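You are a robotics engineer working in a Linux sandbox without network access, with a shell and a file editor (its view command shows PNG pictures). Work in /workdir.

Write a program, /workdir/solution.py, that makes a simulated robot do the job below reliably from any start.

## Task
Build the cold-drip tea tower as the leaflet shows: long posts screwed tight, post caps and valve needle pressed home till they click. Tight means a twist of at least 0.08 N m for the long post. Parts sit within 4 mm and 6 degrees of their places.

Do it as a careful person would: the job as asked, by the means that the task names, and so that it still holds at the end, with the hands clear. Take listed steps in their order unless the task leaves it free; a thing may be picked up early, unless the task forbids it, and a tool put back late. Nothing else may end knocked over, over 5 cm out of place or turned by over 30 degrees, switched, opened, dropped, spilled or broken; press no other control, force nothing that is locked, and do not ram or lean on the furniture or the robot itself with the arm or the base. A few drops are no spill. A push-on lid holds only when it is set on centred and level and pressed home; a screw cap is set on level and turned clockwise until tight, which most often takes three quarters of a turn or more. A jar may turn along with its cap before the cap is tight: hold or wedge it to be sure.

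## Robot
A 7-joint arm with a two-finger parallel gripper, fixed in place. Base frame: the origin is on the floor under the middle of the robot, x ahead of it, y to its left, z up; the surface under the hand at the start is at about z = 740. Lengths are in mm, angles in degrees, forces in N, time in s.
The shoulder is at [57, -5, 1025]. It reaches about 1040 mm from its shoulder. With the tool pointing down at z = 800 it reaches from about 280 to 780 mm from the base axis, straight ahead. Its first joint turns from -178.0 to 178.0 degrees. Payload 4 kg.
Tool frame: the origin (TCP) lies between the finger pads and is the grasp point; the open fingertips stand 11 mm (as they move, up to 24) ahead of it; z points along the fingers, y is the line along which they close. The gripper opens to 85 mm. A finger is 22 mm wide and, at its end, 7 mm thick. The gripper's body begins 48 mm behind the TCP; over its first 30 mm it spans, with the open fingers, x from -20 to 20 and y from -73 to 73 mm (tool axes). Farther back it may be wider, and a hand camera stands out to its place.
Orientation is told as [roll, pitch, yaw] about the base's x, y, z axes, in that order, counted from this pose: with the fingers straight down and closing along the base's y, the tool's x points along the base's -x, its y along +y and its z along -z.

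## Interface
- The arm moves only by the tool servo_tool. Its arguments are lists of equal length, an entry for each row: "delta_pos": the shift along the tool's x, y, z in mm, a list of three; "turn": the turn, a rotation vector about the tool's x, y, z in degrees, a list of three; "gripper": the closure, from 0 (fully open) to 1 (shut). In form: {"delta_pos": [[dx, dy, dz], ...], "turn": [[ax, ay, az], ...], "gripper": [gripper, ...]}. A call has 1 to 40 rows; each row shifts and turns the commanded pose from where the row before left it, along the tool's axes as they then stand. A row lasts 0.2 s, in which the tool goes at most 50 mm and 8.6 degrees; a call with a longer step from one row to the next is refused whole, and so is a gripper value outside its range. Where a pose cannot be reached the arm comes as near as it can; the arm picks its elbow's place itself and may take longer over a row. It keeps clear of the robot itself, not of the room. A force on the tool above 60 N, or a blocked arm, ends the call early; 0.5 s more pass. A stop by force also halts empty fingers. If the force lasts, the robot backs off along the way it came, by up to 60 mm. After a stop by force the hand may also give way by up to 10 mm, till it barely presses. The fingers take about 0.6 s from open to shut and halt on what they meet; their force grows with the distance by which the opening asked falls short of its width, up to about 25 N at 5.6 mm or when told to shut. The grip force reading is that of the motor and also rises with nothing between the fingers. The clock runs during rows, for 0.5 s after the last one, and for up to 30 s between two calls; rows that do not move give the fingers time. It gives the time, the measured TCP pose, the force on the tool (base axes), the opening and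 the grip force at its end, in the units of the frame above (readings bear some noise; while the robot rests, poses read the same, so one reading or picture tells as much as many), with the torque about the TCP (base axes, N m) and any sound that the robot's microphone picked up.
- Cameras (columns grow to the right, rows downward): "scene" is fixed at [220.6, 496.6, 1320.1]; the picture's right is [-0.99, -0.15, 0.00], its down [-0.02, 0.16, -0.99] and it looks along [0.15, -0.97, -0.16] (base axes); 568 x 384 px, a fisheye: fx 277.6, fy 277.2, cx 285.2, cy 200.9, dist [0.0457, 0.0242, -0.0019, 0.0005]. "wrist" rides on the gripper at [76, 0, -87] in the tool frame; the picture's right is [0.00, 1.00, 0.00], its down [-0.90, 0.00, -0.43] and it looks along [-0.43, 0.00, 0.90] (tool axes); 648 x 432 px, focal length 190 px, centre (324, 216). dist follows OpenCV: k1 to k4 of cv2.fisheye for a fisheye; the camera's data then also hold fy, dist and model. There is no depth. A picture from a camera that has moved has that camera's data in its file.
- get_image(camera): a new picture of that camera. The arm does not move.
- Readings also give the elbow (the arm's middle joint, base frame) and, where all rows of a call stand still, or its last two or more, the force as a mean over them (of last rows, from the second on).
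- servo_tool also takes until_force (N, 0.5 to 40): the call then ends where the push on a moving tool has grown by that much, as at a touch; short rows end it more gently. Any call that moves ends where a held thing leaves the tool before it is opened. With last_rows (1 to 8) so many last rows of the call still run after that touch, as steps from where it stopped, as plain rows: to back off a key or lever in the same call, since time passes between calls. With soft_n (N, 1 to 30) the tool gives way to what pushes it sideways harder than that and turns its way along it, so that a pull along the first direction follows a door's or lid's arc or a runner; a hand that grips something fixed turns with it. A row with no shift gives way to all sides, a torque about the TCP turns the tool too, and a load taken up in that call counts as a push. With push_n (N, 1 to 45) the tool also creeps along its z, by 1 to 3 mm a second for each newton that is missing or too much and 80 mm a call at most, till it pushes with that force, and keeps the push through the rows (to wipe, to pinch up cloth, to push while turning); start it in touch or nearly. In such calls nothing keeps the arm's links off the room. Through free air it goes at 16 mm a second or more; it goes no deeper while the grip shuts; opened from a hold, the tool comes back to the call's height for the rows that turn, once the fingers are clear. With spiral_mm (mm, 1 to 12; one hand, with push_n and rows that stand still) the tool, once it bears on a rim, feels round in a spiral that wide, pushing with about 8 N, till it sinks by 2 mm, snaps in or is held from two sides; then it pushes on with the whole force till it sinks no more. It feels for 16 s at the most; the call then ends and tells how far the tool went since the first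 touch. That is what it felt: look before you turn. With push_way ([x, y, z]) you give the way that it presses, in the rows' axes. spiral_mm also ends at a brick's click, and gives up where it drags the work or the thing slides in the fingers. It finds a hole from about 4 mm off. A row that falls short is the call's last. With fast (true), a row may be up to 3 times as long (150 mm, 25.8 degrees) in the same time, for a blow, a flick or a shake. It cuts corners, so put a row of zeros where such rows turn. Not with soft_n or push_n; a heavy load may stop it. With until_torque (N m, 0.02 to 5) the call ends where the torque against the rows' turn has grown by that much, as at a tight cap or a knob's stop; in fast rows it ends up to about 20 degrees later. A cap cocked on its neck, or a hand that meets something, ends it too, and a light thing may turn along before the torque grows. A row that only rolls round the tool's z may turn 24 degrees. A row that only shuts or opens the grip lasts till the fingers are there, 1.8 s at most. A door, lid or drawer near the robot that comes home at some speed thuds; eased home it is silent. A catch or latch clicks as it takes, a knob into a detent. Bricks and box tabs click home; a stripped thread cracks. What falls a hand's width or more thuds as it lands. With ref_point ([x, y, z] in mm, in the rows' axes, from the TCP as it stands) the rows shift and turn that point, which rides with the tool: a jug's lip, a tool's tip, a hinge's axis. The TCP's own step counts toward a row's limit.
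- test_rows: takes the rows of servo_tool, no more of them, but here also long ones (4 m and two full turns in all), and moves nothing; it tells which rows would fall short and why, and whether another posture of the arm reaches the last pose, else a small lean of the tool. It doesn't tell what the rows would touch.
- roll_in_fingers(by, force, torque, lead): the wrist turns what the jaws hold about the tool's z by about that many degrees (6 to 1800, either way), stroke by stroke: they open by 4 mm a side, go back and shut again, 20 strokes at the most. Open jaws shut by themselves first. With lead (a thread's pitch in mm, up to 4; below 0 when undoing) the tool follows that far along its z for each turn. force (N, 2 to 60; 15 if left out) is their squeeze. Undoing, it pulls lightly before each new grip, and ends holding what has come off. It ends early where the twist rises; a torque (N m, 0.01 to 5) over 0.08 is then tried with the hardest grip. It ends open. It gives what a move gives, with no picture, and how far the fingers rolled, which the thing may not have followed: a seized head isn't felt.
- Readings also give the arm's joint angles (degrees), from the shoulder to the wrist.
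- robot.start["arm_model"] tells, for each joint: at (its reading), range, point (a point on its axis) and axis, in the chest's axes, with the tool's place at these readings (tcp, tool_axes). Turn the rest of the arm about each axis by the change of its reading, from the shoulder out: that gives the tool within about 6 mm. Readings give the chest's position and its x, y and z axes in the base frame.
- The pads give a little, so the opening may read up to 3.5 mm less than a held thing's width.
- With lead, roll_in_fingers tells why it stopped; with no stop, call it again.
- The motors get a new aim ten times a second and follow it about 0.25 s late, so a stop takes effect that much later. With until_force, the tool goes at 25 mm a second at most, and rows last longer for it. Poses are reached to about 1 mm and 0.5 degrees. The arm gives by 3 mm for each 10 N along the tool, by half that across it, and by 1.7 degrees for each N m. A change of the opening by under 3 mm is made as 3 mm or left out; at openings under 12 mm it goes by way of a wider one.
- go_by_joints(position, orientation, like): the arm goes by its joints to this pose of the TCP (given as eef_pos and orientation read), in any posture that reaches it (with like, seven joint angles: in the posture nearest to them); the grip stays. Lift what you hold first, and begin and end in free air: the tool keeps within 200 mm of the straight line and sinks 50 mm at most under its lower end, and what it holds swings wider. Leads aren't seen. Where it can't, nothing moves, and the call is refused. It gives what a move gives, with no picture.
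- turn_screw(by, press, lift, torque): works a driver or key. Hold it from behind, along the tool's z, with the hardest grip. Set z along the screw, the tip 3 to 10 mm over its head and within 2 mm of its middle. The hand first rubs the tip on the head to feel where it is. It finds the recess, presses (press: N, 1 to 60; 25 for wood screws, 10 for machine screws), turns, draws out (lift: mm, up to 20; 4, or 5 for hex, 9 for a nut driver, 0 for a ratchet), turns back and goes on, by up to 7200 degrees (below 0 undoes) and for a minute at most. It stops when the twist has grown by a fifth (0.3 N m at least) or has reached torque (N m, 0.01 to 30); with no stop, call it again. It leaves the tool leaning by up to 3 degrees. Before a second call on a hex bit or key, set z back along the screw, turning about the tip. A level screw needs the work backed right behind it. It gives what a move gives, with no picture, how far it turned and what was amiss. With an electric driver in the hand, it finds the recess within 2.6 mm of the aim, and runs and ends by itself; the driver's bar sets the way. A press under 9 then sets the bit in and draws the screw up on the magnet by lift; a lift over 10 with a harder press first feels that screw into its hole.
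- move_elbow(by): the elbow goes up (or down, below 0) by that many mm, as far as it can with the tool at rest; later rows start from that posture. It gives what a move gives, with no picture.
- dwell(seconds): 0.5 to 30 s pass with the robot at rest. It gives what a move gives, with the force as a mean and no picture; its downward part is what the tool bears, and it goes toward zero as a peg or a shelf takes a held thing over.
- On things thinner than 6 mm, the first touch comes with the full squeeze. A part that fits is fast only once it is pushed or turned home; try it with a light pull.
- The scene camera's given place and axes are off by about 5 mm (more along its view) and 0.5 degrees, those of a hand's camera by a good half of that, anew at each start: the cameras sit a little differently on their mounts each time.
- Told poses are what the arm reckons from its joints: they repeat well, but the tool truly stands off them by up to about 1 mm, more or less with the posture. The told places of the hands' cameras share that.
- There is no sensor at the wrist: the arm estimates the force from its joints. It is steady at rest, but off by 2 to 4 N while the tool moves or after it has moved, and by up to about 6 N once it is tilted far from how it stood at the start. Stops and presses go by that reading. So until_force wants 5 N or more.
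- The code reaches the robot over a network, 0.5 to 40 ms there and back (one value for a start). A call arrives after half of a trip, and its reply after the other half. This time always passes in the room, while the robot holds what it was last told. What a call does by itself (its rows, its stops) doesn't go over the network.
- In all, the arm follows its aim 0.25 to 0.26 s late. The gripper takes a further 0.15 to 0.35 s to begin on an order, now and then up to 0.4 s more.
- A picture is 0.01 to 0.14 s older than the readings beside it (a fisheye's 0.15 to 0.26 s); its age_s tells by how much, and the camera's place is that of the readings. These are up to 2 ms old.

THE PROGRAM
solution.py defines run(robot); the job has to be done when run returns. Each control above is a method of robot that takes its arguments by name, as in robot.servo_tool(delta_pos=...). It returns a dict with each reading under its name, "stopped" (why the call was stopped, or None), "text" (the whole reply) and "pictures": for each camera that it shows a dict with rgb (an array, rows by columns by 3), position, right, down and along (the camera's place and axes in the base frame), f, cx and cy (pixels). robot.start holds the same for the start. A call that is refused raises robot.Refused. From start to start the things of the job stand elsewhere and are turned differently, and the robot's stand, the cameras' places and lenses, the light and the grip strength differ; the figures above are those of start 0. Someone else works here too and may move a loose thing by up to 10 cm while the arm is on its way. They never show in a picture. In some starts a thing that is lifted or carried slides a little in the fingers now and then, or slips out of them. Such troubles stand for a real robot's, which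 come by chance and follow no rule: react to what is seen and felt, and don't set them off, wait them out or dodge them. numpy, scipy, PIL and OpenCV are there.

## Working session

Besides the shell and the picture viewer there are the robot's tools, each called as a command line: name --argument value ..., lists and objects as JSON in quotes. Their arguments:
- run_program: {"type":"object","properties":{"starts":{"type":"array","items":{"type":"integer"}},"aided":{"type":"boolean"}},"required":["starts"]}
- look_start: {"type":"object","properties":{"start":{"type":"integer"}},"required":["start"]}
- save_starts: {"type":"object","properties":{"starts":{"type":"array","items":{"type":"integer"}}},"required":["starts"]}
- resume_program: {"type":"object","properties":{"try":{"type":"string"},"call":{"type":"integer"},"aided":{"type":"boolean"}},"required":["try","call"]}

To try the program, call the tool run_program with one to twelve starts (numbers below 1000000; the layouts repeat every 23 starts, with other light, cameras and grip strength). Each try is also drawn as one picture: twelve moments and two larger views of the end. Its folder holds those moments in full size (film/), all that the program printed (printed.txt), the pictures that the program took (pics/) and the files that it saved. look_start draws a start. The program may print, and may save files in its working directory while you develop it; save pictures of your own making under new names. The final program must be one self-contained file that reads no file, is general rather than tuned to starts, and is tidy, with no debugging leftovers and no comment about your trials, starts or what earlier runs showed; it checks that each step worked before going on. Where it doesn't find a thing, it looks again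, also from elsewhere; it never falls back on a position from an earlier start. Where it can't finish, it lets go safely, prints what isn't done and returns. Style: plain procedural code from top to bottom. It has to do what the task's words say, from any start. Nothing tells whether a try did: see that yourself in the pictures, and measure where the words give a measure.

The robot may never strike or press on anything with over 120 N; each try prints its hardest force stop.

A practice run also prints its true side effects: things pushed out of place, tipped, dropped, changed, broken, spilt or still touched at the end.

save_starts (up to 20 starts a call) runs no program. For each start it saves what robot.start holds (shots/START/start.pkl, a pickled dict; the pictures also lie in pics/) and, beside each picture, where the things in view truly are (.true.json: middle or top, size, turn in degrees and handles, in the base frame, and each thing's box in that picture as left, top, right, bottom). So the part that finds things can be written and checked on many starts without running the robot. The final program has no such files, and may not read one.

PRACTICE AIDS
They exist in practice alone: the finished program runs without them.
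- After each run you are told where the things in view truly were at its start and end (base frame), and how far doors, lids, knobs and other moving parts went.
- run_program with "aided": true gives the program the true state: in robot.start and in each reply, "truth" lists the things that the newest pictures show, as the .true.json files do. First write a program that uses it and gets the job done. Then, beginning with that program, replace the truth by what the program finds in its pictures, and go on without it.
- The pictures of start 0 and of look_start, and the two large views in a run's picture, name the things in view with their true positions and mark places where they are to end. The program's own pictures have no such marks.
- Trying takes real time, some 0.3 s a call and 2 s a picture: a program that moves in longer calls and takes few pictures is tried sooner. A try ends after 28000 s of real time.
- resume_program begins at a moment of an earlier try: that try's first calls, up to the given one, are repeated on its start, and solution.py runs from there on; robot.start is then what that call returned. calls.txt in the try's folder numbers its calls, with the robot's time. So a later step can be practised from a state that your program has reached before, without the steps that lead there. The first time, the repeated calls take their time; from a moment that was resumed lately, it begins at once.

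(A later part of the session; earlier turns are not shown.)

```bash
cd /workdir && cat src/a_head.py src/b_fit.py
```

```text
"""Builds the cold-drip tea tower in the order of its leaflet.

Every part is known as a stack of round segments. The program finds the parts by colour and
outline in the wrist camera's pictures, measures each held part and its seat in the same picture,
lowers it under a force guard and looks at the result. Lengths are in mm, angles in degrees.
A pose is a 4 x 4 matrix; a part's origin is the middle of its foot and its z is its axis.
"""
import itertools
from functools import cache
from types import SimpleNamespace

import cv2
import numpy as np
from scipy.spatial.transform import Rotation

TABLE = 740.0
RACK_FLOOR, RACK_TOP, HOLDER_FLOOR = TABLE + 6, TABLE + 30, TABLE + 8
UP = np.array([0.0, 0.0, 1.0])
POST_CIRCLE = 66.0
POST_PLACES = [(POST_CIRCLE * np.cos(a), POST_CIRCLE * np.sin(a)) for a in np.radians([90, 210, 330])]


def segment(z0, z1, r0, r1=None, bore=0.0, at=(0.0, 0.0)):
    """A round piece from height z0 (radius r0) to z1 (radius r1); without a radius it is a hole."""
    return SimpleNamespace(z0=z0, z1=z1, r0=r0, r1=r0 if r1 is None else r1, bore=bore, at=np.array(at))


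def post(shoulder, top):
    return [segment(0, shoulder, 7.94), segment(shoulder, top - 2.3, 3.95), segment(top - 2.3, top, 3.95, 2.5)]


def plug(spigot, radius, bore):
    return [segment(0, 7.2, spigot), segment(7.2, 15.9, radius), segment(15.9, 17, radius, radius - 1, bore)]


SHAPES = {
    'base': [segment(3, 23.3, 94.5), segment(24, 29, 43, bore=39.9), segment(24, 24, 0, bore=39.9)]
            + [segment(24, 34.7, 2.7, at=place) for place in POST_PLACES],
    'ring': [segment(0, 15, 80, bore=26), segment(0, 0, 0, bore=26)]
            + [segment(0, 15, 0, bore=4.4, at=place) for place in POST_PLACES],
    'long post': post(134, 162),
    'short post': post(66, 91),
    'needle': [segment(0, 4, 2.3, 3.95), segment(4, 116, 3.95), segment(116, 118, 3.95, 2.9)],
    'carafe': [segment(0, 31, 38), segment(31, 56, 38, 24), segment(56, 78, 24, bore=20.4)],
    'leaf glass': [segment(0, 9.5, 6.8), segment(9.5, 54, 24.8), segment(54, 72, 29.7, bore=21.5)],
    'water glass': [segment(0, 9.5, 6.8), segment(9.5, 40, 24.8), segment(40, 94, 29.7, bore=26)],
    'funnel': [segment(0, 7.2, 19.4), segment(7.2, 16.7, 26.85), segment(7.7, 7.7, 0, bore=4.8)],
    'spreader': plug(20.5, 28.6, 8.8),
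    'lid': plug(24.8, 30.05, 8.35),
    'filter': [segment(0, 4, 18.5, 20.7), segment(4, 72, 3.9), segment(72, 74, 3.9, 2.5)],
    'ice grid': [segment(0, 4, 23, 25.1), segment(4, 64.7, 7.4), segment(64.7, 66, 7.4, 6.5, bore=4.4)],
    'cap': [segment(0, 12, 9.5), segment(12, 15.5, 9.5, 8.6), segment(15.5, 18.5, 8.6, 6.4), segment(18.5, 20.5, 6.4, 3)],
}
SHAPES['base marks'] = SHAPES['base'][3:]
SHAPES['ring marks'] = [segment(15, 15, 0, bore=4.4, at=place) for place in POST_PLACES]
RACKED = ('long post', 'short post', 'needle')
DISCS = ('funnel', 'spreader', 'lid')
SPOUTED = ('leaf glass', 'water glass')
GLASSES = ('carafe', *SPOUTED)

state = SimpleNamespace()


# ---------------------------------------------------------------- geometry

def pose_of(position=(0, 0, 0), rotation=np.eye(3)):
    pose = np.eye(4)
    pose[:3, :3], pose[:3, 3] = rotation, position
    return pose


def turn_by(vector):
    return Rotation.from_rotvec(np.asarray(vector, float), degrees=True).as_matrix()


def turn_of(rotation):
    return Rotation.from_matrix(rotation).as_rotvec(degrees=True)


def standing(x, y, z=TABLE, yaw=0.0):
    return pose_of((x, y, z), turn_by([0, 0, yaw]))


def carried(pose, points):
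    return np.asarray(points, float) @ pose[:3, :3].T + pose[:3, 3]


def shifted(pose, shift):
    return pose_of(shift) @ pose


def nudged(pose, step, frame):
    """The pose moved by step: a shift along the frame's axes and a turn about them."""
    return frame @ pose_of(step[:3], turn_by(step[3:])) @ np.linalg.inv(frame) @ pose


def unit(vectors):
    return vectors / (np.linalg.norm(vectors, axis=-1, keepdims=True) + 1e-12)


def lean_of(pose):
    return np.degrees(np.arccos(np.clip(pose[2, 2], -1, 1)))


def yaw_of(pose):
    return np.degrees(np.arctan2(pose[1, 0], pose[0, 0]))


def wrapped(angle, period=360.0):
    return (angle + period / 2) % period - period / 2


def finger_reach(opening):
    """How far the fingertips stand ahead of the TCP."""
    return min(24.5, np.sqrt(57.15 ** 2 - (opening / 2 - 5.2) ** 2) - 32.3)


# ---------------------------------------------------------------- outlines in pictures

def view_of(picture, tool, opening):
    """A picture with its gradients and its camera's pose."""
    axes = np.stack([picture['right'], picture['down'], picture['along']], 1)
    told = pose_of(picture['position'], Rotation.from_matrix(axes).as_matrix())
    image = cv2.GaussianBlur(picture['rgb'].astype(np.float32), (0, 0), 0.6)
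    linear = cv2.GaussianBlur(picture['rgb'].astype(np.float32) ** 2 / 255, (0, 0), 0.6)
    light = cv2.GaussianBlur(linear, (0, 0), 8.0) + 15
    slope = [cv2.Scharr(linear, cv2.CV_32F, *axis) / 32 / light for axis in ((1, 0), (0, 1))]
    slope = [2.2 * s - 1.2 * s.mean(2, keepdims=True) for s in slope]  # hue tells more than shading does
    noise = max(float(np.median(np.linalg.norm(slope[0][:230], axis=2))), 0.014)
    view = SimpleNamespace(told=told, told_f=picture['f'], centre=np.array([picture['cx'], picture['cy']]) - 0.5,
                           image=image, slope=[s / noise for s in slope], tool=tool, opening=opening, masks={})
    correct_camera(view)
    return view


def correct_camera(view):
    view.camera = view.told @ pose_of(state.mount[:3], turn_by(state.mount[3:6]))
    view.f = view.told_f * (1 + state.mount[6] / 100)


def in_camera(view, points):
    return (points - view.camera[:3, 3]) @ view.camera[:3, :3]


def project(view, points):
    local = in_camera(view, points)
    return view.centre + view.f * local[..., :2] / np.maximum(local[..., 2:], 1.0)


def sample(image, pixels, how=cv2.INTER_LINEAR):
    grid = pixels.reshape(-1, pixels.shape[-2], 2).astype(np.float32)
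    return cv2.remap(image, grid, None, how).reshape(pixels.shape[:-1] + image.shape[2:])


def behind_shape(points, eye, shape, pose, margin):
    """Which points a shape, grown by the margin, hides from the eye."""
    inverse = np.linalg.inv(pose)
    start = carried(inverse, points)
    way = carried(inverse, eye) - start + 1e-9
    hidden = np.zeros(len(points), bool)
    for piece in shape:
        if not piece.r0:
            continue
        ends = (np.array([[piece.z0 - margin], [piece.z1 + margin]]) - start[:, 2]) / way[:, 2]
        first, last = np.clip(np.sort(ends, 0), 0, 1)
        side = start[:, :2] - piece.at
        nearest = np.clip(-(side * way[:, :2]).sum(1) / (way[:, :2] ** 2).sum(1), first, last)
        along = np.stack([nearest, first, last])
        radii = np.linalg.norm(side + along[..., None] * way[:, :2], axis=2)
        outside = np.interp(start[:, 2] + along * way[:, 2], [piece.z0, piece.z1], [piece.r0, piece.r1])
        hidden |= (last > first) & (radii < outside + margin).any(0) & (radii.max(0) > piece.bore - margin)
    return hidden


def gripper_boxes(opening):
    """Fingers, links and body as boxes (lowest corner, highest corner) in the tool's frame."""
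    half, tip = opening / 2, finger_reach(opening)
    right = [((-11.5, half, tip - 38), (11.5, half + 8, tip + 0.5)),
             ((-9, half + 7, tip - 40), (9, half + 15, tip - 6)),
             ((-19, max(half - 6, 5), tip - 56), (19, half + 32, tip - 37)),
             ((-20, max(half / 2 - 4, 5), -60), (20, min(half + 50, 73), tip - 54)),
             ((-20, 20, -95), (20, 66 + half / 6, -48))]
    left = [((lo[0], -hi[1], lo[2]), (hi[0], -lo[1], hi[2])) for lo, hi in right]
    return np.array(right + left + [((-20, -40, -100), (20, 40, -47)), ((-38, -38, -145), (38, 38, -99))], float)


def behind_gripper(view, points):
    inverse = np.linalg.inv(view.tool)
    start = carried(inverse, points)[:, None, None]
    way = carried(inverse, view.camera[:3, 3]) - start + 1e-9
    ends = (gripper_boxes(view.opening) - start) / way
    return (np.maximum(ends.min(2).max(2), 0) < np.minimum(ends.max(2).min(2), 1)).any(1)


def in_sight(view, points, covers=(), border=4):
    """Which points lie in the picture, hidden neither by the gripper nor by the covering (name, pose) pairs."""
    pixels = project(view, points)
    size = np.array(view.image.shape[1::-1])
    seen = (pixels > border).all(1) & (pixels < size - border).all(1) & (in_camera(view, points)[:, 2] > 20)
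    seen &= ~behind_gripper(view, points)
    for name, pose in covers:
        seen &= ~behind_shape(points, view.camera[:3, 3], SHAPES[name], pose, 0.7)
    return seen


def outline(view, name, pose, covers=(), spacing=2.0):
    """The visible points of a part's rims and flanks, the outline's normals in the picture, and the points whose
    motion they show. For a slim piece these lie on its axis, since its width tells nothing sure of its distance."""
    shape = SHAPES[name]
    eye = carried(np.linalg.inv(pose), view.camera[:3, 3])
    gap = spacing * np.linalg.norm(eye - [0, 0, shape[-1].z1 / 2]) / view.f
    middles, spokes, ways, rims = [], [], [], set()
    for piece in shape:
        for z, radius in ((piece.z0, piece.r0 or piece.bore), (piece.z1, piece.r1), (piece.z1, piece.bore)):
            if radius:
                rims.add((*piece.at, z, radius))
        if piece.r0 and piece.z1 - piece.z0 > 5:
            z = np.arange(piece.z0 + gap / 2, piece.z1, gap * (3 if piece.z1 - piece.z0 > 5 * piece.r0 else 1))
            flare = (piece.r1 - piece.r0) / (piece.z1 - piece.z0)
            side = eye[:2] - piece.at
            cosine = (piece.r0 + flare * (eye[2] - piece.z0)) / np.linalg.norm(side)
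            if abs(cosine) < 0.98:
                for angle in np.arctan2(side[1], side[0]) + np.array([-1, 1]) * np.arccos(cosine):
                    out = np.array([np.cos(angle), np.sin(angle), 0])
                    middles.append(np.c_[np.tile(piece.at, (len(z), 1)), z])
                    spokes.append((piece.r0 + flare * (z[:, None] - piece.z0)) * out)
                    ways.append(np.tile(flare * out + UP, (len(z), 1)))
    for x, y, z, radius in sorted(rims):
        angle = np.linspace(0, 2 * np.pi, int(np.clip(2 * np.pi * radius / gap, 16, 160)), endpoint=False)
        middles.append(np.tile([x, y, z], (len(angle), 1)))
        spokes.append(radius * np.c_[np.cos(angle), np.sin(angle), 0 * angle])
        ways.append(np.cross(UP, spokes[-1]))
    middles, spokes, ways = map(np.concatenate, (middles, spokes, ways))
    points = carried(pose, middles + spokes)
    movers = carried(pose, middles + spokes * (np.linalg.norm(spokes, axis=1, keepdims=True) > 10))
    seen = in_sight(view, points, covers)
    on_bore = np.isclose(np.linalg.norm(spokes, axis=1), shape[-1].bore)
    if name not in GLASSES:
        seen &= ~behind_shape(points, view.camera[:3, 3], shape, pose, -0.15) | on_bore & (name == 'funnel' and eye[2] > 40)
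    if name in RACKED and pose[2, 2] > 0.9 and pose[2, 3] < RACK_FLOOR + 8:
        seen &= points[:, 2] > RACK_TOP
    if name in ('cap', 'lid', 'spreader'):  # rounded rims show only in the silhouette
        seen &= on_bore | ~behind_shape(2 * points - view.camera[:3, 3], view.camera[:3, 3], shape, pose, -0.3)
    along = unit(project(view, points + 0.1 * unit(ways) @ pose[:3, :3].T) - project(view, points))[seen]
    return points[seen], np.stack([along[:, 1], -along[:, 0]], 1), movers[seen]


def edge_strength(view, pixels, normals, how=cv2.INTER_LINEAR):
    """The change of colour across the normals, in units of the picture's noise."""
    across = sum(sample(view.slope[k], pixels, how) * normals[..., k:k + 1] for k in (0, 1))
    return np.sqrt((across ** 2).sum(-1))


def nearest_edges(view, points, normals, window):
    """How far each outline point lies from the picture's edge along its normal, and that edge's weight."""
    offsets = np.arange(-window - 0.5, window + 0.51, 0.5)
    pixels = project(view, points)[:, None] + offsets[:, None] * normals[:, None]
    strength = edge_strength(view, pixels, normals[:, None], cv2.INTER_CUBIC)
    before, here, after = strength[:, :-2], strength[:, 1:-1], strength[:, 2:]
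    merit = ((here >= before) & (here > after)) * np.sqrt(here) * np.exp(-0.5 * (offsets[1:-1] / window) ** 2)
    pick = np.arange(len(points)), merit.argmax(1)
    before, here, after = before[pick], here[pick], after[pick]
    distance = offsets[1:-1][pick[1]] + 0.25 * (after - before) / np.maximum(2 * here - before - after, 1e-6)
    weight = (merit[pick] > 0) * np.clip((here - 1.5) / 4.0, 0, 1)
    return np.where(weight > 0, distance, 0.0), weight


def pixel_rates(view, points, normals, frame):
    """Pixels along the normals for each mm of shift and each degree of turn in the frame."""
    local = in_camera(view, points)
    rate = np.c_[normals, -(normals * local[:, :2]).sum(1) / local[:, 2]] * (view.f / local[:, 2:])
    rate = rate @ view.camera[:3, :3].T
    turning = np.radians(np.cross(points - frame[:3, 3], rate))
    return np.c_[rate @ frame[:3, :3], turning @ frame[:3, :3]]


def match_weights(distance, weight, window):
    """Weights that shut out edges far from the outline; neighbouring points count as partly one."""
    return 2.0 * weight / (1 + (distance / (0.3 * window + 0.05)) ** 2)


def fit_together(views, parts, spread, frame, covers=(), windows=(3, 2, 1.5, 1, 1), first=np.zeros(6)):
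    """Moves the outlines of (name, pose) pairs as one body onto the pictures' edges, beginning at a first step.

    spread says how far the body may be off in the six ways of the frame (0: not at all).
    Gives the step in these six ways and the share of the outlines that lies on an edge.
    """
    stiffness = 1 / np.maximum(spread, 1e-3) ** 2
    gone, drawn_at, share = first, np.inf, 0.0
    for window in windows:
        if abs(gone - drawn_at).max() > 0.7:
            drawn_at, undo = gone, np.linalg.inv(nudged(np.eye(4), gone, frame))
            lines = [(view, *outline(view, name, nudged(pose, gone, frame), [cover for cover in covers if cover[1] is not pose]))
                     for view in views for name, pose in parts]
            lines = [line for line in lines if len(line[1])]
        if sum(len(line[1]) for line in lines) < 12:
            return gone, 0.0
        since = nudged(undo, gone, frame)
        rate = np.concatenate([pixel_rates(view, carried(since, movers), normals, frame) for view, _, normals, movers in lines])
        distance, weight = np.hstack([nearest_edges(view, carried(since, points), normals, window) for view, points, normals, _ in lines])
        step = np.zeros(6)
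        for _ in range(4):
            weighted = rate.T * match_weights(distance - rate @ step, weight, window)
            step = np.linalg.solve(weighted @ rate + np.diag(stiffness), weighted @ distance - stiffness * gone)
        gone = gone + step
        share = float(np.mean(np.minimum(2 * weight, 1) * (abs(distance - rate @ step) < 0.7)))
    return gone, share


def step_between(pose, other, frame):
    move = np.linalg.inv(frame) @ other @ np.linalg.inv(pose) @ frame
    return np.r_[move[:3, 3], turn_of(move[:3, :3])]


def fit(views, name, pose, spread, frame=None, covers=(), windows=(3, 2, 1.5, 1, 1), first=None):
    """Fits one part that is expected at the pose, beginning there or at a first pose. Gives its pose and share."""
    frame = pose_of(pose[:3, 3]) if frame is None else frame
    first = step_between(pose, pose if first is None else first, frame)
    step, share = fit_together(views, [(name, pose)], np.array(spread, float), frame, covers, windows, first)
    return nudged(pose, step, frame), share


def outline_scores(views, name, pose, moves, covers=()):
    """How well the part's outline lies on edges after each of the moves (poses applied in the base frame)."""
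    total, count = np.zeros(len(moves)), 0
    for view in views:
        points, normals, _ = outline(view, name, pose, covers, spacing=3.0)
        if len(points):
            moved = points @ moves[:, :3, :3].transpose(0, 2, 1) + moves[:, None, :3, 3]
            strength = edge_strength(view, project(view, moved), normals[None])
            total += (strength ** 2 / (strength ** 2 + 16)).sum(1)
            count += len(points)
    return total / max(count, 30)


def grid_steps(ranges):
    """All steps that combine the given values; ranges maps one of the six ways to its values."""
    steps = np.zeros((int(np.prod([len(values) for values in ranges.values()])), 6))
    for way, values in zip(ranges, np.meshgrid(*ranges.values())):
        steps[:, way] = values.ravel()
    return steps


def moves_in(frame, steps):
    moves = np.tile(np.eye(4), (len(steps), 1, 1))
    moves[:, :3, :3], moves[:, :3, 3] = turn_by(steps[:, 3:]), steps[:, :3]
    return frame @ moves @ np.linalg.inv(frame)


def span(reach, step):
    return np.arange(-round(reach / step), round(reach / step) + 1) * step


def search(views, name, pose, ranges, frame=None, covers=()):
    """The pose on a grid round the given one whose outline lies best on edges, with its score."""
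    moves = moves_in(pose_of(pose[:3, 3]) if frame is None else frame, grid_steps(ranges))
    scores = outline_scores(views, name, pose, moves, covers)
    return moves[scores.argmax()] @ pose, float(scores.max())


def calibrate(views, parts, sideways):
    """Finds the camera's true mount and focal length from standing parts; its sideways shift, which may be
    as large as given, shows only in views from several sides."""
    names, poses = [name for name, _ in parts], [pose for _, pose in parts]
    spread = np.r_[sideways, 3, 3, 0.4, 0.4, 0.4, 0.7, np.full(3 * len(parts), 30)]
    for window in (6, 5, 4, 4, 3, 3, 2, 1.5, 1, 1):
        rates, distances, weights = [], [], []
        for view in views:
            for k, name in enumerate(names):
                points, normals, _ = outline(view, name, poses[k])
                if len(points):
                    rate = np.zeros((len(points), len(spread)))
                    rate[:, :6] = -pixel_rates(view, points, normals, view.camera)
                    rate[:, 6] = ((project(view, points) - view.centre) * normals).sum(1) / 100
                    rate[:, 7 + 3 * k:10 + 3 * k] = pixel_rates(view, points, normals, pose_of(poses[k][:3, 3]))[:, [0, 1, 5]]
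                    distance, weight = nearest_edges(view, points, normals, window)
                    rates.append(rate)
                    distances.append(distance)
                    weights.append(weight)
        rate, distance, weight = map(np.concatenate, (rates, distances, weights))
        gone = np.r_[state.mount, np.zeros(3 * len(parts))]
        step = np.zeros(len(spread))
        for _ in range(4):
            weighted = rate.T * match_weights(distance - rate @ step, weight, window)
            step = np.linalg.solve(weighted @ rate + np.diag(spread ** -2), weighted @ distance - gone / spread ** 2)
        state.mount = state.mount + step[:7]
        for k, (x, y, yaw) in enumerate(step[7:].reshape(-1, 3)):
            poses[k] = nudged(poses[k], np.array([x, y, 0, 0, 0, yaw]), pose_of(poses[k][:3, 3]))
        for view in views:
            correct_camera(view)
    return poses, float(np.median(abs(distance - rate @ step)[weight > 0.5]))
```

```bash
cd /workdir && cat src/c_move.py src/e_look.py
```

```text
# ---------------------------------------------------------------- room for the arm

SHOULDER = np.array([60.0, 0.0, 1024.8])
UPPER_ARM, FOREARM, HAND = 420.8, 314.3, 309.5
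DOWN = np.diag([1.0, -1.0, -1.0])
UNTURNED = np.diag([-1.0, 1.0, -1.0])
CORNERS = np.array([(x, y, z) for x in (-1, 1) for y in (-1, 1) for z in (-1, 1)])
MOUNT = pose_of([76.35, 0, -86.0], np.array([[0, 1, 0], [-0.9026, 0, -0.4305], [-0.4305, 0, 0.9026]]).T)


class Trouble(Exception):
    """A step did not go as planned."""


def bearing(point):
    return np.degrees(np.arctan2(point[1], point[0] - SHOULDER[0]))


def facing(point, turn=0.0, tilt=0.0):
    """The tool's axes over a point: turn 0 has the camera on the far side, tilt leans the fingers toward it."""
    return turn_by([0, 0, bearing(point) + turn]) @ DOWN @ turn_by([0, tilt, 0])


def arm_terms(tool):
    """A tool pose as bearing, radius, height, turn of the wrist and lean; these blend into smooth paths."""
    point = tool[:3, 3]
    rotation = turn_by([0, 0, -bearing(point)]) @ tool[:3, :3] @ DOWN
    lean = unit(np.cross(UP, rotation[:, 2])) * np.degrees(np.arccos(np.clip(rotation[2, 2], -1, 1)))
    turn = yaw_of(turn_by(-lean) @ rotation)
    return np.r_[bearing(point), np.linalg.norm((point - SHOULDER)[:2]), point[2], turn, lean[:2]]


def tools_from(terms):
    terms = np.atleast_2d(terms)
    about = turn_by(terms[:, :1] * UP)
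    tools = np.tile(np.eye(4), (len(terms), 1, 1))
    tools[:, :3, :3] = about @ turn_by(np.c_[terms[:, 4:], 0 * terms[:, 0]]) @ turn_by(terms[:, 3:4] * UP) @ DOWN
    tools[:, :3, 3] = about[:, :, 0] * terms[:, 1:2] + [SHOULDER[0], 0, 0] + terms[:, 2:3] * UP
    return tools


def arm_for(tools):
    """For each tool pose, with the elbow up: elbow, wrist, joint angles, and how much reach is to spare.

    Reach counts as used up also where the wrist gets nearly straight, since the arm then loses its sideways aim.
    """
    wrist = tools[:, :3, 3] - HAND * tools[:, :3, 2]
    x, y, z = (wrist - SHOULDER).T
    far = np.linalg.norm(wrist - SHOULDER, axis=1)
    upper = np.arctan2(np.hypot(x, y), z) - np.arccos(np.clip((UPPER_ARM ** 2 - FOREARM ** 2 + far ** 2) / (2 * far * UPPER_ARM), -1, 1))
    bend = np.arccos(np.clip((far ** 2 - UPPER_ARM ** 2 - FOREARM ** 2) / (2 * UPPER_ARM * FOREARM), -1, 1))
    forearm = Rotation.from_euler('ZY', np.c_[np.arctan2(y, x), upper + bend]).as_matrix()
    hand = forearm.transpose(0, 2, 1) @ tools[:, :3, :3]
    joints = np.degrees(np.c_[np.arctan2(y, x), upper, 0 * x, bend, -np.arctan2(hand[:, 1, 2], hand[:, 0, 2]),
                              np.arccos(np.clip(hand[:, 2, 2], -1, 1)), np.arctan2(hand[:, 2, 1], hand[:, 2, 0])])
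    straight = np.minimum(joints[:, 5] - 15, np.hypot(joints[:, 1], joints[:, 5]) - 30)
    spare = np.min([far - 255, 724 - far, 3 * (112 - joints[:, 5]), 3 * straight, 120 - abs(joints[:, 4]), 4 * (joints[:, 1] + 2)], axis=0)
    return SimpleNamespace(elbow=wrist - FOREARM * forearm[:, :, 2], wrist=wrist, joints=joints, spare=spare)


def box_points(low, high, gap):
    grid = np.stack(np.meshgrid(*[np.linspace(a, b, int((b - a) / gap) + 2) for a, b in zip(low, high)]), -1).reshape(-1, 3)
    return grid[(np.isclose(grid, low) | np.isclose(grid, high)).any(1)]


@cache
def shape_points(name, gap=8.0):
    points = []
    for piece in SHAPES[name]:
        for z in np.linspace(piece.z0, piece.z1, int((piece.z1 - piece.z0) / gap) + 2 if piece.r0 else 0):
            radius = np.interp(z, [piece.z0, piece.z1], [piece.r0, piece.r1])
            angle = np.linspace(0, 2 * np.pi, int(2 * np.pi * radius / gap) + 6, endpoint=False)
            points.append(np.c_[piece.at + radius * np.c_[np.cos(angle), np.sin(angle)], z + 0 * angle])
    return np.concatenate(points)


@cache
def hand_points(opening, gap=9.0):
    """Points all over the hand and its camera, in the tool's frame."""
    boxes = list(gripper_boxes(opening)) + [((57, -17, -120), (102, 17, -79)), ((30, -9, -128), (70, 9, -97)),
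                                            ((-61, -19, -122), (-28, 19, -79)), ((30, -47, -172), (85, 47, -140))]
    return np.concatenate([box_points(low, high, gap if high[2] > -85 else 1.6 * gap) for low, high in boxes])


def distance_to_shape(shape, points):
    x, y, z = np.moveaxis(points, -1, 0)
    nearest = np.full(z.shape, np.inf)
    for piece in shape:
        if piece.r0:
            radius = np.hypot(x - piece.at[0], y - piece.at[1])
            side = radius - np.interp(z, [piece.z0, piece.z1], [piece.r0, piece.r1])
            side = np.maximum(side, piece.bore - radius) if piece.bore else side
            height = np.maximum(piece.z0 - z, z - piece.z1)
            nearest = np.minimum(nearest, np.hypot(np.maximum(side, 0), np.maximum(height, 0)) + np.minimum(np.maximum(side, height), 0))
    return nearest


def distance_to(thing, points):
    local = (points - thing.pose[:3, 3]) @ thing.pose[:3, :3]
    if thing.name not in SHAPES:
        beyond = abs(local) - thing.half_size
        return np.linalg.norm(np.maximum(beyond, 0), axis=-1) + np.minimum(beyond.max(-1), 0)
    return distance_to_shape(SHAPES[thing.name], local)


def bounds_of(thing):
    points = carried(thing.pose, shape_points(thing.name) if thing.name in SHAPES else CORNERS * thing.half_size)
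    return points.min(0), points.max(0)


def room(tools, points, obstacles, enough=30.0):
    """The free room round the arm, and round the points that ride on the tool, at each of the tool's poses."""
    arm = arm_for(tools)
    ends = np.stack([np.tile(SHOULDER, (len(tools), 1)), arm.elbow, arm.wrist, tools[:, :3, 3] - 170 * tools[:, :3, 2]], 1)
    along = np.linspace(0, 1, 12)[:, None]
    clouds = [((1 - along) * ends[:, k, None] + along * ends[:, k + 1, None], thickness) for k, thickness in enumerate((65, 60, 47))]
    clouds.append((points @ tools[:, :3, :3].transpose(0, 2, 1) + tools[:, None, :3, 3], 0))
    bounds = np.array([bounds_of(thing) for thing in obstacles]).reshape(-1, 2, 3)
    free = np.full(len(tools), enough)
    for cloud, thickness in clouds:
        axes = np.ascontiguousarray(cloud.reshape(-1, 3).T)
        lows, highs = bounds[:, 0] - enough - thickness, bounds[:, 1] + enough + thickness
        for k in np.flatnonzero(((lows < axes.max(1)) & (highs > axes.min(1))).all(1)):
            near = np.flatnonzero(((axes > lows[k, :, None]) & (axes < highs[k, :, None])).all(0))
            np.minimum.at(free, near // cloud.shape[1], distance_to(obstacles[k], axes[:, near].T) - thickness)
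    return free


def missing():
    counts = {name: count - sum(thing.name == name for thing in state.things) for name, count in KIT.items()}
    return {name: count for name, count in counts.items() if count > 0}


def safe_height():
    """The height over which the hand clears all loose parts, also a missing one that stands on something."""
    return TABLE + max([112] + [height_of(name) + 35 for name in missing()])


def obstacles_but(*spared):
    return [thing for thing in state.things + state.fixtures
            if thing is not state.held and not any(thing is other for other in spared)]


def blend(first, last, step=25.0):
    """Tool poses on the way between two sets of arm terms, about a step apart."""
    change = abs(last - first)
    length = max(np.linalg.norm([np.radians(change[0]) * max(first[1], last[1]), *change[1:3]]),
                 5.6 * (abs(last[0] + last[3] - first[0] - first[3]) + np.linalg.norm(change[4:])))
    return tools_from(np.linspace(first, last, int(length / step) + 2)[1:])


def raised(terms, height):
    """The terms at another height, drawn in or pushed out as far as the reach asks."""
    options = np.tile(terms, (61, 1))
    options[:, 1] += np.r_[0, np.outer(np.arange(5, 155, 5), [-1, 1]).ravel()]
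    options[:, 2] = height
    return options[np.argmax(arm_for(tools_from(options)).spare > 0)]


def riding_points():
    """Points all over the hand and its load, in the tool's frame."""
    points = hand_points(state.opening, 14.0)
    return np.r_[points, carried(state.in_hand, shape_points(state.held.name, 12.0))] if state.held else points


def plan_route(start, goal):
    """Up, across and down, no higher than it takes to keep the hand and its load well clear."""
    points, obstacles = riding_points(), obstacles_but()
    ends = room(tools_from([start, goal]), points, obstacles)

    def clear(first, last, wanted):
        tools = blend(first, last)
        return arm_for(tools).spare.min() > -8 and room(tools, points, obstacles).min() >= wanted

    for wanted in (25, 12, 4):
        stops = []
        for terms, free in zip((start, goal), ends):
            stops.append([terms] if free >= wanted else [])
            last = terms
            for height in np.arange(terms[2] + 30, 1280, 30):
                higher = raised(terms, height)
                if not clear(last, higher, min(wanted, free - 1.5)):
                    break
                last = higher
                stops[-1].append(higher)
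        stops = [[terms for terms in side if carried(tools_from(terms)[0], points)[:, 2].min() > safe_height() - 4] for side in stops]
        pairs = [(a, b) for a in stops[0] for b in stops[1] if abs(a[2] - b[2]) <= 15 or a is stops[0][0] or b is stops[1][0]]
        for first, last in sorted(pairs, key=lambda pair: pair[0][2] + pair[1][2]):
            if clear(first, last, wanted):
                return [start, first, last, goal]
    raise Trouble('there is no clear way for the arm')


# ---------------------------------------------------------------- moving

def take(reply):
    state.reply = reply
    rotation = Rotation.from_euler('xyz', reply['orientation'], degrees=True).as_matrix() @ UNTURNED
    state.tool = pose_of(reply['eef_pos'], rotation)
    state.opening = reply['gripper_width']
    state.clicks += any('heard' in line and 'snap' in line for line in reply['text'].splitlines())
    heard(reply)  # dev
    return reply


def held_pose():
    return state.tool @ state.in_hand


def let_go_of():
    part = state.held
    part.pose, state.held = held_pose(), None
    return part


def forget(thing):
    """Marks a thing as missing; the search for it will begin where it was last."""
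    state.things = [other for other in state.things if other is not thing]
    state.last_seen = thing.pose


def follow(tools, settle=0, **guard):
    """Takes the tool through the poses, one row each. Tells whether it got to the end without a stop."""
    tools = np.array([state.tool, *tools] + [tools[-1]] * settle)
    steps = np.linalg.inv(tools[:-1]) @ tools[1:]
    for first in range(0, len(steps), 40):
        rows = steps[first:first + 40]
        reply = take(state.robot.servo_tool(delta_pos=rows[:, :3, 3].tolist(), turn=turn_of(rows[:, :3, :3]).tolist(),
                                            gripper=[state.closure] * len(rows), **guard))
        if state.held and ('left the tool' in (reply['stopped'] or '') or state.opening < GRIPS[state.held.name][1] - 6):
            part = let_go_of()
            forget(part)
            raise Trouble(f'the {part.name} slipped out of the fingers')
        if reply['stopped']:
            return False
    return True


def line_to(goal, step):
    shift, turn = goal[:3, 3] - state.tool[:3, 3], turn_of(goal[:3, :3] @ state.tool[:3, :3].T)
    count = int(max(np.linalg.norm(shift) / step, np.linalg.norm(turn) / min(8, step))) + 1
    return [pose_of(state.tool[:3, 3] + part * shift, turn_by(part * turn) @ state.tool[:3, :3])
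            for part in np.linspace(0, 1, count + 1)[1:]]


def go_through(tools):
    """Moves through free air. A leaning tool makes the elbow swing aside, so it is then put up again now and then."""
    rows = 7 if min(lean_of(tool) for tool in tools) < 150 else len(tools)
    for first in range(0, len(tools), rows):
        if not follow(tools[first:first + rows], settle=1):
            raise Trouble('the arm was stopped: ' + state.reply['stopped'])
        sunk = min(arm_for(state.tool[None]).elbow[0, 2] - 40, 1300) - state.reply['elbow'][2]
        if sunk > 50:
            take(state.robot.move_elbow(by=sunk))
            note('  elbow', sunk, arm_for(state.tool[None]).elbow[0] - state.reply['elbow'], state.reply['joint angles'])
    if np.linalg.norm((state.tool - tools[-1])[:3, 3]) > 20:
        raise Trouble('the arm fell short of its goal')


def move(goal, step=20.0):
    go_through(line_to(goal, step))


def move_by(shift, step=20.0):
    move(shifted(state.tool, shift), step)


def feel_by(shift, force=6.0, step=1.5):
    """Moves slowly till the tool meets something. Tells whether it did."""
    return not follow(line_to(shifted(state.tool, shift), step), until_force=force)


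def travel(goal, opening=None):
    """Goes to the goal by a clear way, and there opens the fingers if asked."""
    start = arm_terms(state.tool)
    last_joint = state.reply['joint angles'][6]
    start[3] = last_joint + wrapped(start[3] - last_joint)
    stops = plan_route(start, arm_terms(goal))
    tools = [tool for first, last in zip(stops, stops[1:]) if first is not last
             for tool in blend(first, last, 30.0 if state.held else 44.0)]
    go_through(tools)
    if opening:
        set_opening(opening)


def set_opening(opening):
    state.closure = float(np.clip(1 - opening / 85, 0, 1))
    follow([state.tool])


def look():
    """A picture from the wrist; the camera's place also tells the tool's more finely than the readings do."""
    view = view_of(state.robot.get_image(camera='wrist')['pictures']['wrist'], None, state.opening)
    view.tool = state.tool = view.told @ np.linalg.inv(MOUNT)
    return view


def box(name, pose, half_size):
    return SimpleNamespace(name=name, pose=pose, half_size=np.array(half_size, float))


def begin(robot):
    state.robot, state.mount, state.closure = robot, np.zeros(7), 0.0
    state.things, state.held, state.clicks = [], None, 0
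    state.fixtures = [box('table', pose_of([600, 0, TABLE - 50]), [2000, 2000, 50])]
    take(robot.start)


def straighten_arm():
    """Brings the arm into the posture that all plans assume: elbow up and last joint in the middle of its range."""
    move_by([0, 0, max(1050 - state.tool[2, 3], 0)])
    take(state.robot.move_elbow(by=300))
    goal = tools_from(raised(arm_terms(state.tool) * [1, 1, 1, 0, 0, 0], 1050))
    orientation = Rotation.from_matrix(goal[0, :3, :3] @ UNTURNED).as_euler('xyz', degrees=True)
    take(state.robot.go_by_joints(position=goal[0, :3, 3].tolist(), orientation=orientation.tolist(), like=arm_for(goal).joints[0].tolist()))


# ---------------------------------------------------------------- looking round

def look_over(point, turn=0.0, tilt=0.0):
    """Takes a picture with the tool at the point, or as near to it as the arm has room."""
    wish = arm_terms(pose_of(point, facing(point, turn, tilt)))
    changes = np.array([(side, out, up, 0, 0, lean) for side in (0, 8, -8, 16) for out in (0, -50, 50, -100, 100, -180)
                        for up in (0, 50, 100, 160, 230) for lean in (0, -15, -30)])
    changes = changes[np.argsort(np.linalg.norm(changes * [9, 1, 0.7, 0, 0, 3], axis=1))]
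    tools, points = tools_from(wish + changes), riding_points()
    for tool in tools[arm_for(tools).spare > 0]:
        if room(tool[None], points, obstacles_but())[0] >= 26 and carried(tool, points)[:, 2].min() > safe_height() - 2:
            travel(tool)
            return look()
    raise Trouble('there is no room to look from')


def look_down(x, y, tilt=0.0, z=960.0):
    return look_over([x, y, z], -bearing([x, y]), tilt)


def sweep():
    """Pictures of the whole table, in three rows."""
    right = state.area[2] + 185
    rows = ((390, 0, np.linspace(right, 280, 4)), (490, 14, np.linspace(500, right + 40, 5)), (650, 22, np.linspace(right + 20, 260, 4)))
    return [look_down(x, y, tilt) for x, tilt, ys in rows for y in ys]


def mark_edges(views):
    """Takes the table's far and right edges for walls, since the room's walls may stand right behind them."""
    near, far, right = table_edges(views)
    state.area = (near, far, right, 700)
    state.fixtures[1:] = [box('wall', pose_of([600, right - 505, 1000]), [2000, 500, 1000]),
                          box('wall', pose_of([far + 505, 0, 1000]), [500, 2000, 1000])]


def area_round(point, reach):
    near, far, right, left = state.area
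    return max(near, point[0] - reach), min(far, point[0] + reach), max(right, point[1] - reach), min(left, point[1] + reach)


def look_round(point, out=45.0, over=120.0):
    """Pictures of a place from four sides."""
    height = max(point[2] + over, safe_height() + 18)
    turns = np.array([-135, -45, 45, 135]) * (1 if arm_terms(state.tool)[3] < 0 else -1)
    return [look_over([*(point + out * facing(point, turn)[:, 0])[:2], height], turn) for turn in turns]


def find_missing(views, area, hints=()):
    """Looks for the parts that have no known place; whatever might be one gets a closer look from all sides."""
    guesses = find_parts(views, {name: count + 2 for name, count in missing().items()}, area, state.things, 0.13, hints)
    for guess in guesses:
        if guess.name in missing():
            middle = middle_of(guess.name, guess.pose)
            views = look_round(middle)
            record(guess, views)  # dev
            state.things += find_parts(views, missing(), area_round(middle, 110), state.things, 0.42, [guess.pose])


def find_everywhere():
    """Goes over the table, and once more from other places, till no part is missing."""
    near, far, right, _ = state.area
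    if missing():
        find_missing(sweep(), state.area)
    for x in (near + 150, near + 400):
        for y in np.linspace(right + 150, 450, 4):
            if missing():
                find_missing(look_round(np.array([x, y, TABLE]), 70, 200), area_round([x, y], 230))
    if missing():
        raise Trouble('not found: ' + ', '.join(missing()))


def survey():
    """Finds the table's edges, the camera's true mount, all parts and whatever else is in the way."""
    views = [look_down(390, -200, 14), look_down(560, -200, 22)]
    state.table_hue = table_hue(views[0])
    mark_edges(views)
    views += sweep()
    mark_edges(views)
    wooden = find_parts(views, {'base': 1, 'ring': 2}, state.area, least=0.15)
    if not wooden:
        raise Trouble('not found: base, ring')
    calibrate(views, [(part.name, part.pose) for part in wooden], 0.01)
    state.things = find_parts(views, {'base': 1, 'ring': 2}, state.area)
    state.fixtures += find_leaflets(views, *state.area[:3])
    state.things += find_parts(views, missing(), state.area, state.things)
    state.fixtures += find_other_things(views, state.area)
    if 'base' in missing():
        find_everywhere()
    base = state.base = next(thing for thing in state.things if thing.name == 'base')
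    close = look_round(base.pose[:3, 3], 0)
    note('mount', state.mount)
    (base.pose,), miss = calibrate(close + nearest_views(views, base.pose[:3, 3], 4), [('base', base.pose)], 3.0)
    note('mount', state.mount, miss, 'area', state.area, 'base', P6(base.pose))
    base.built = True
    for view in views:
        correct_camera(view)
    for thing in state.things:
        if not thing.built:
            thing.pose, _ = settle(nearest_views(views, middle_of(thing.name, thing.pose), 4), thing.name, thing.pose, 6)
    note('parts', [(thing.name, round(float(thing.likeness), 2)) for thing in state.things if thing.likeness < 0.6], missing())
    if missing():
        find_missing(views, state.area)
        find_everywhere()


def covers_near(point, reach=260.0):
    """The parts round a point that one cannot see through."""
    covers = [(thing.name, thing.pose) for thing in state.things if thing is not state.held
              and thing.name not in GLASSES and np.linalg.norm((thing.pose[:3, 3] - point)[:2]) < reach]
    return covers + ([(state.held.name, state.tool @ state.in_hand)] if state.held else [])


def covers_of(thing):
    return [cover for cover in covers_near(thing.pose[:3, 3], 200) if cover[1] is not thing.pose]


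def find_again(seat):
    """Looks for the parts that are no longer where they were: first round that place, then everywhere."""
    count = len(state.things)  # dev
    below = np.array([*state.last_seen[:2, 3], TABLE])
    find_missing(look_round(below, 70, 200), area_round(below, 260), [state.last_seen, seat])
    find_everywhere()
    note('found again', [(thing.name, middle_of(thing.name, thing.pose).round(), round(lean_of(thing.pose)), round(heading_of(thing.pose)), round(float(thing.likeness), 2)) for thing in state.things[count:]])


def gone_from(view, point):
    """The loose parts round a point that the picture should show and does not."""
    gone = []
    for thing in state.things:
        if not thing.built and thing is not state.held and np.linalg.norm((thing.pose[:3, 3] - point)[:2]) < 200:
            covers = covers_of(thing)
            if in_sight(view, carried(thing.pose, body_points(thing.name)), covers, 15).mean() > 0.8:
                alike = settle([view], thing.name, thing.pose, 3, covers)[1]
                if alike < 0.45: note('  faint', thing.name, alike)  # dev
                if alike < 0.25:
                    gone.append(thing)
    return gone
```

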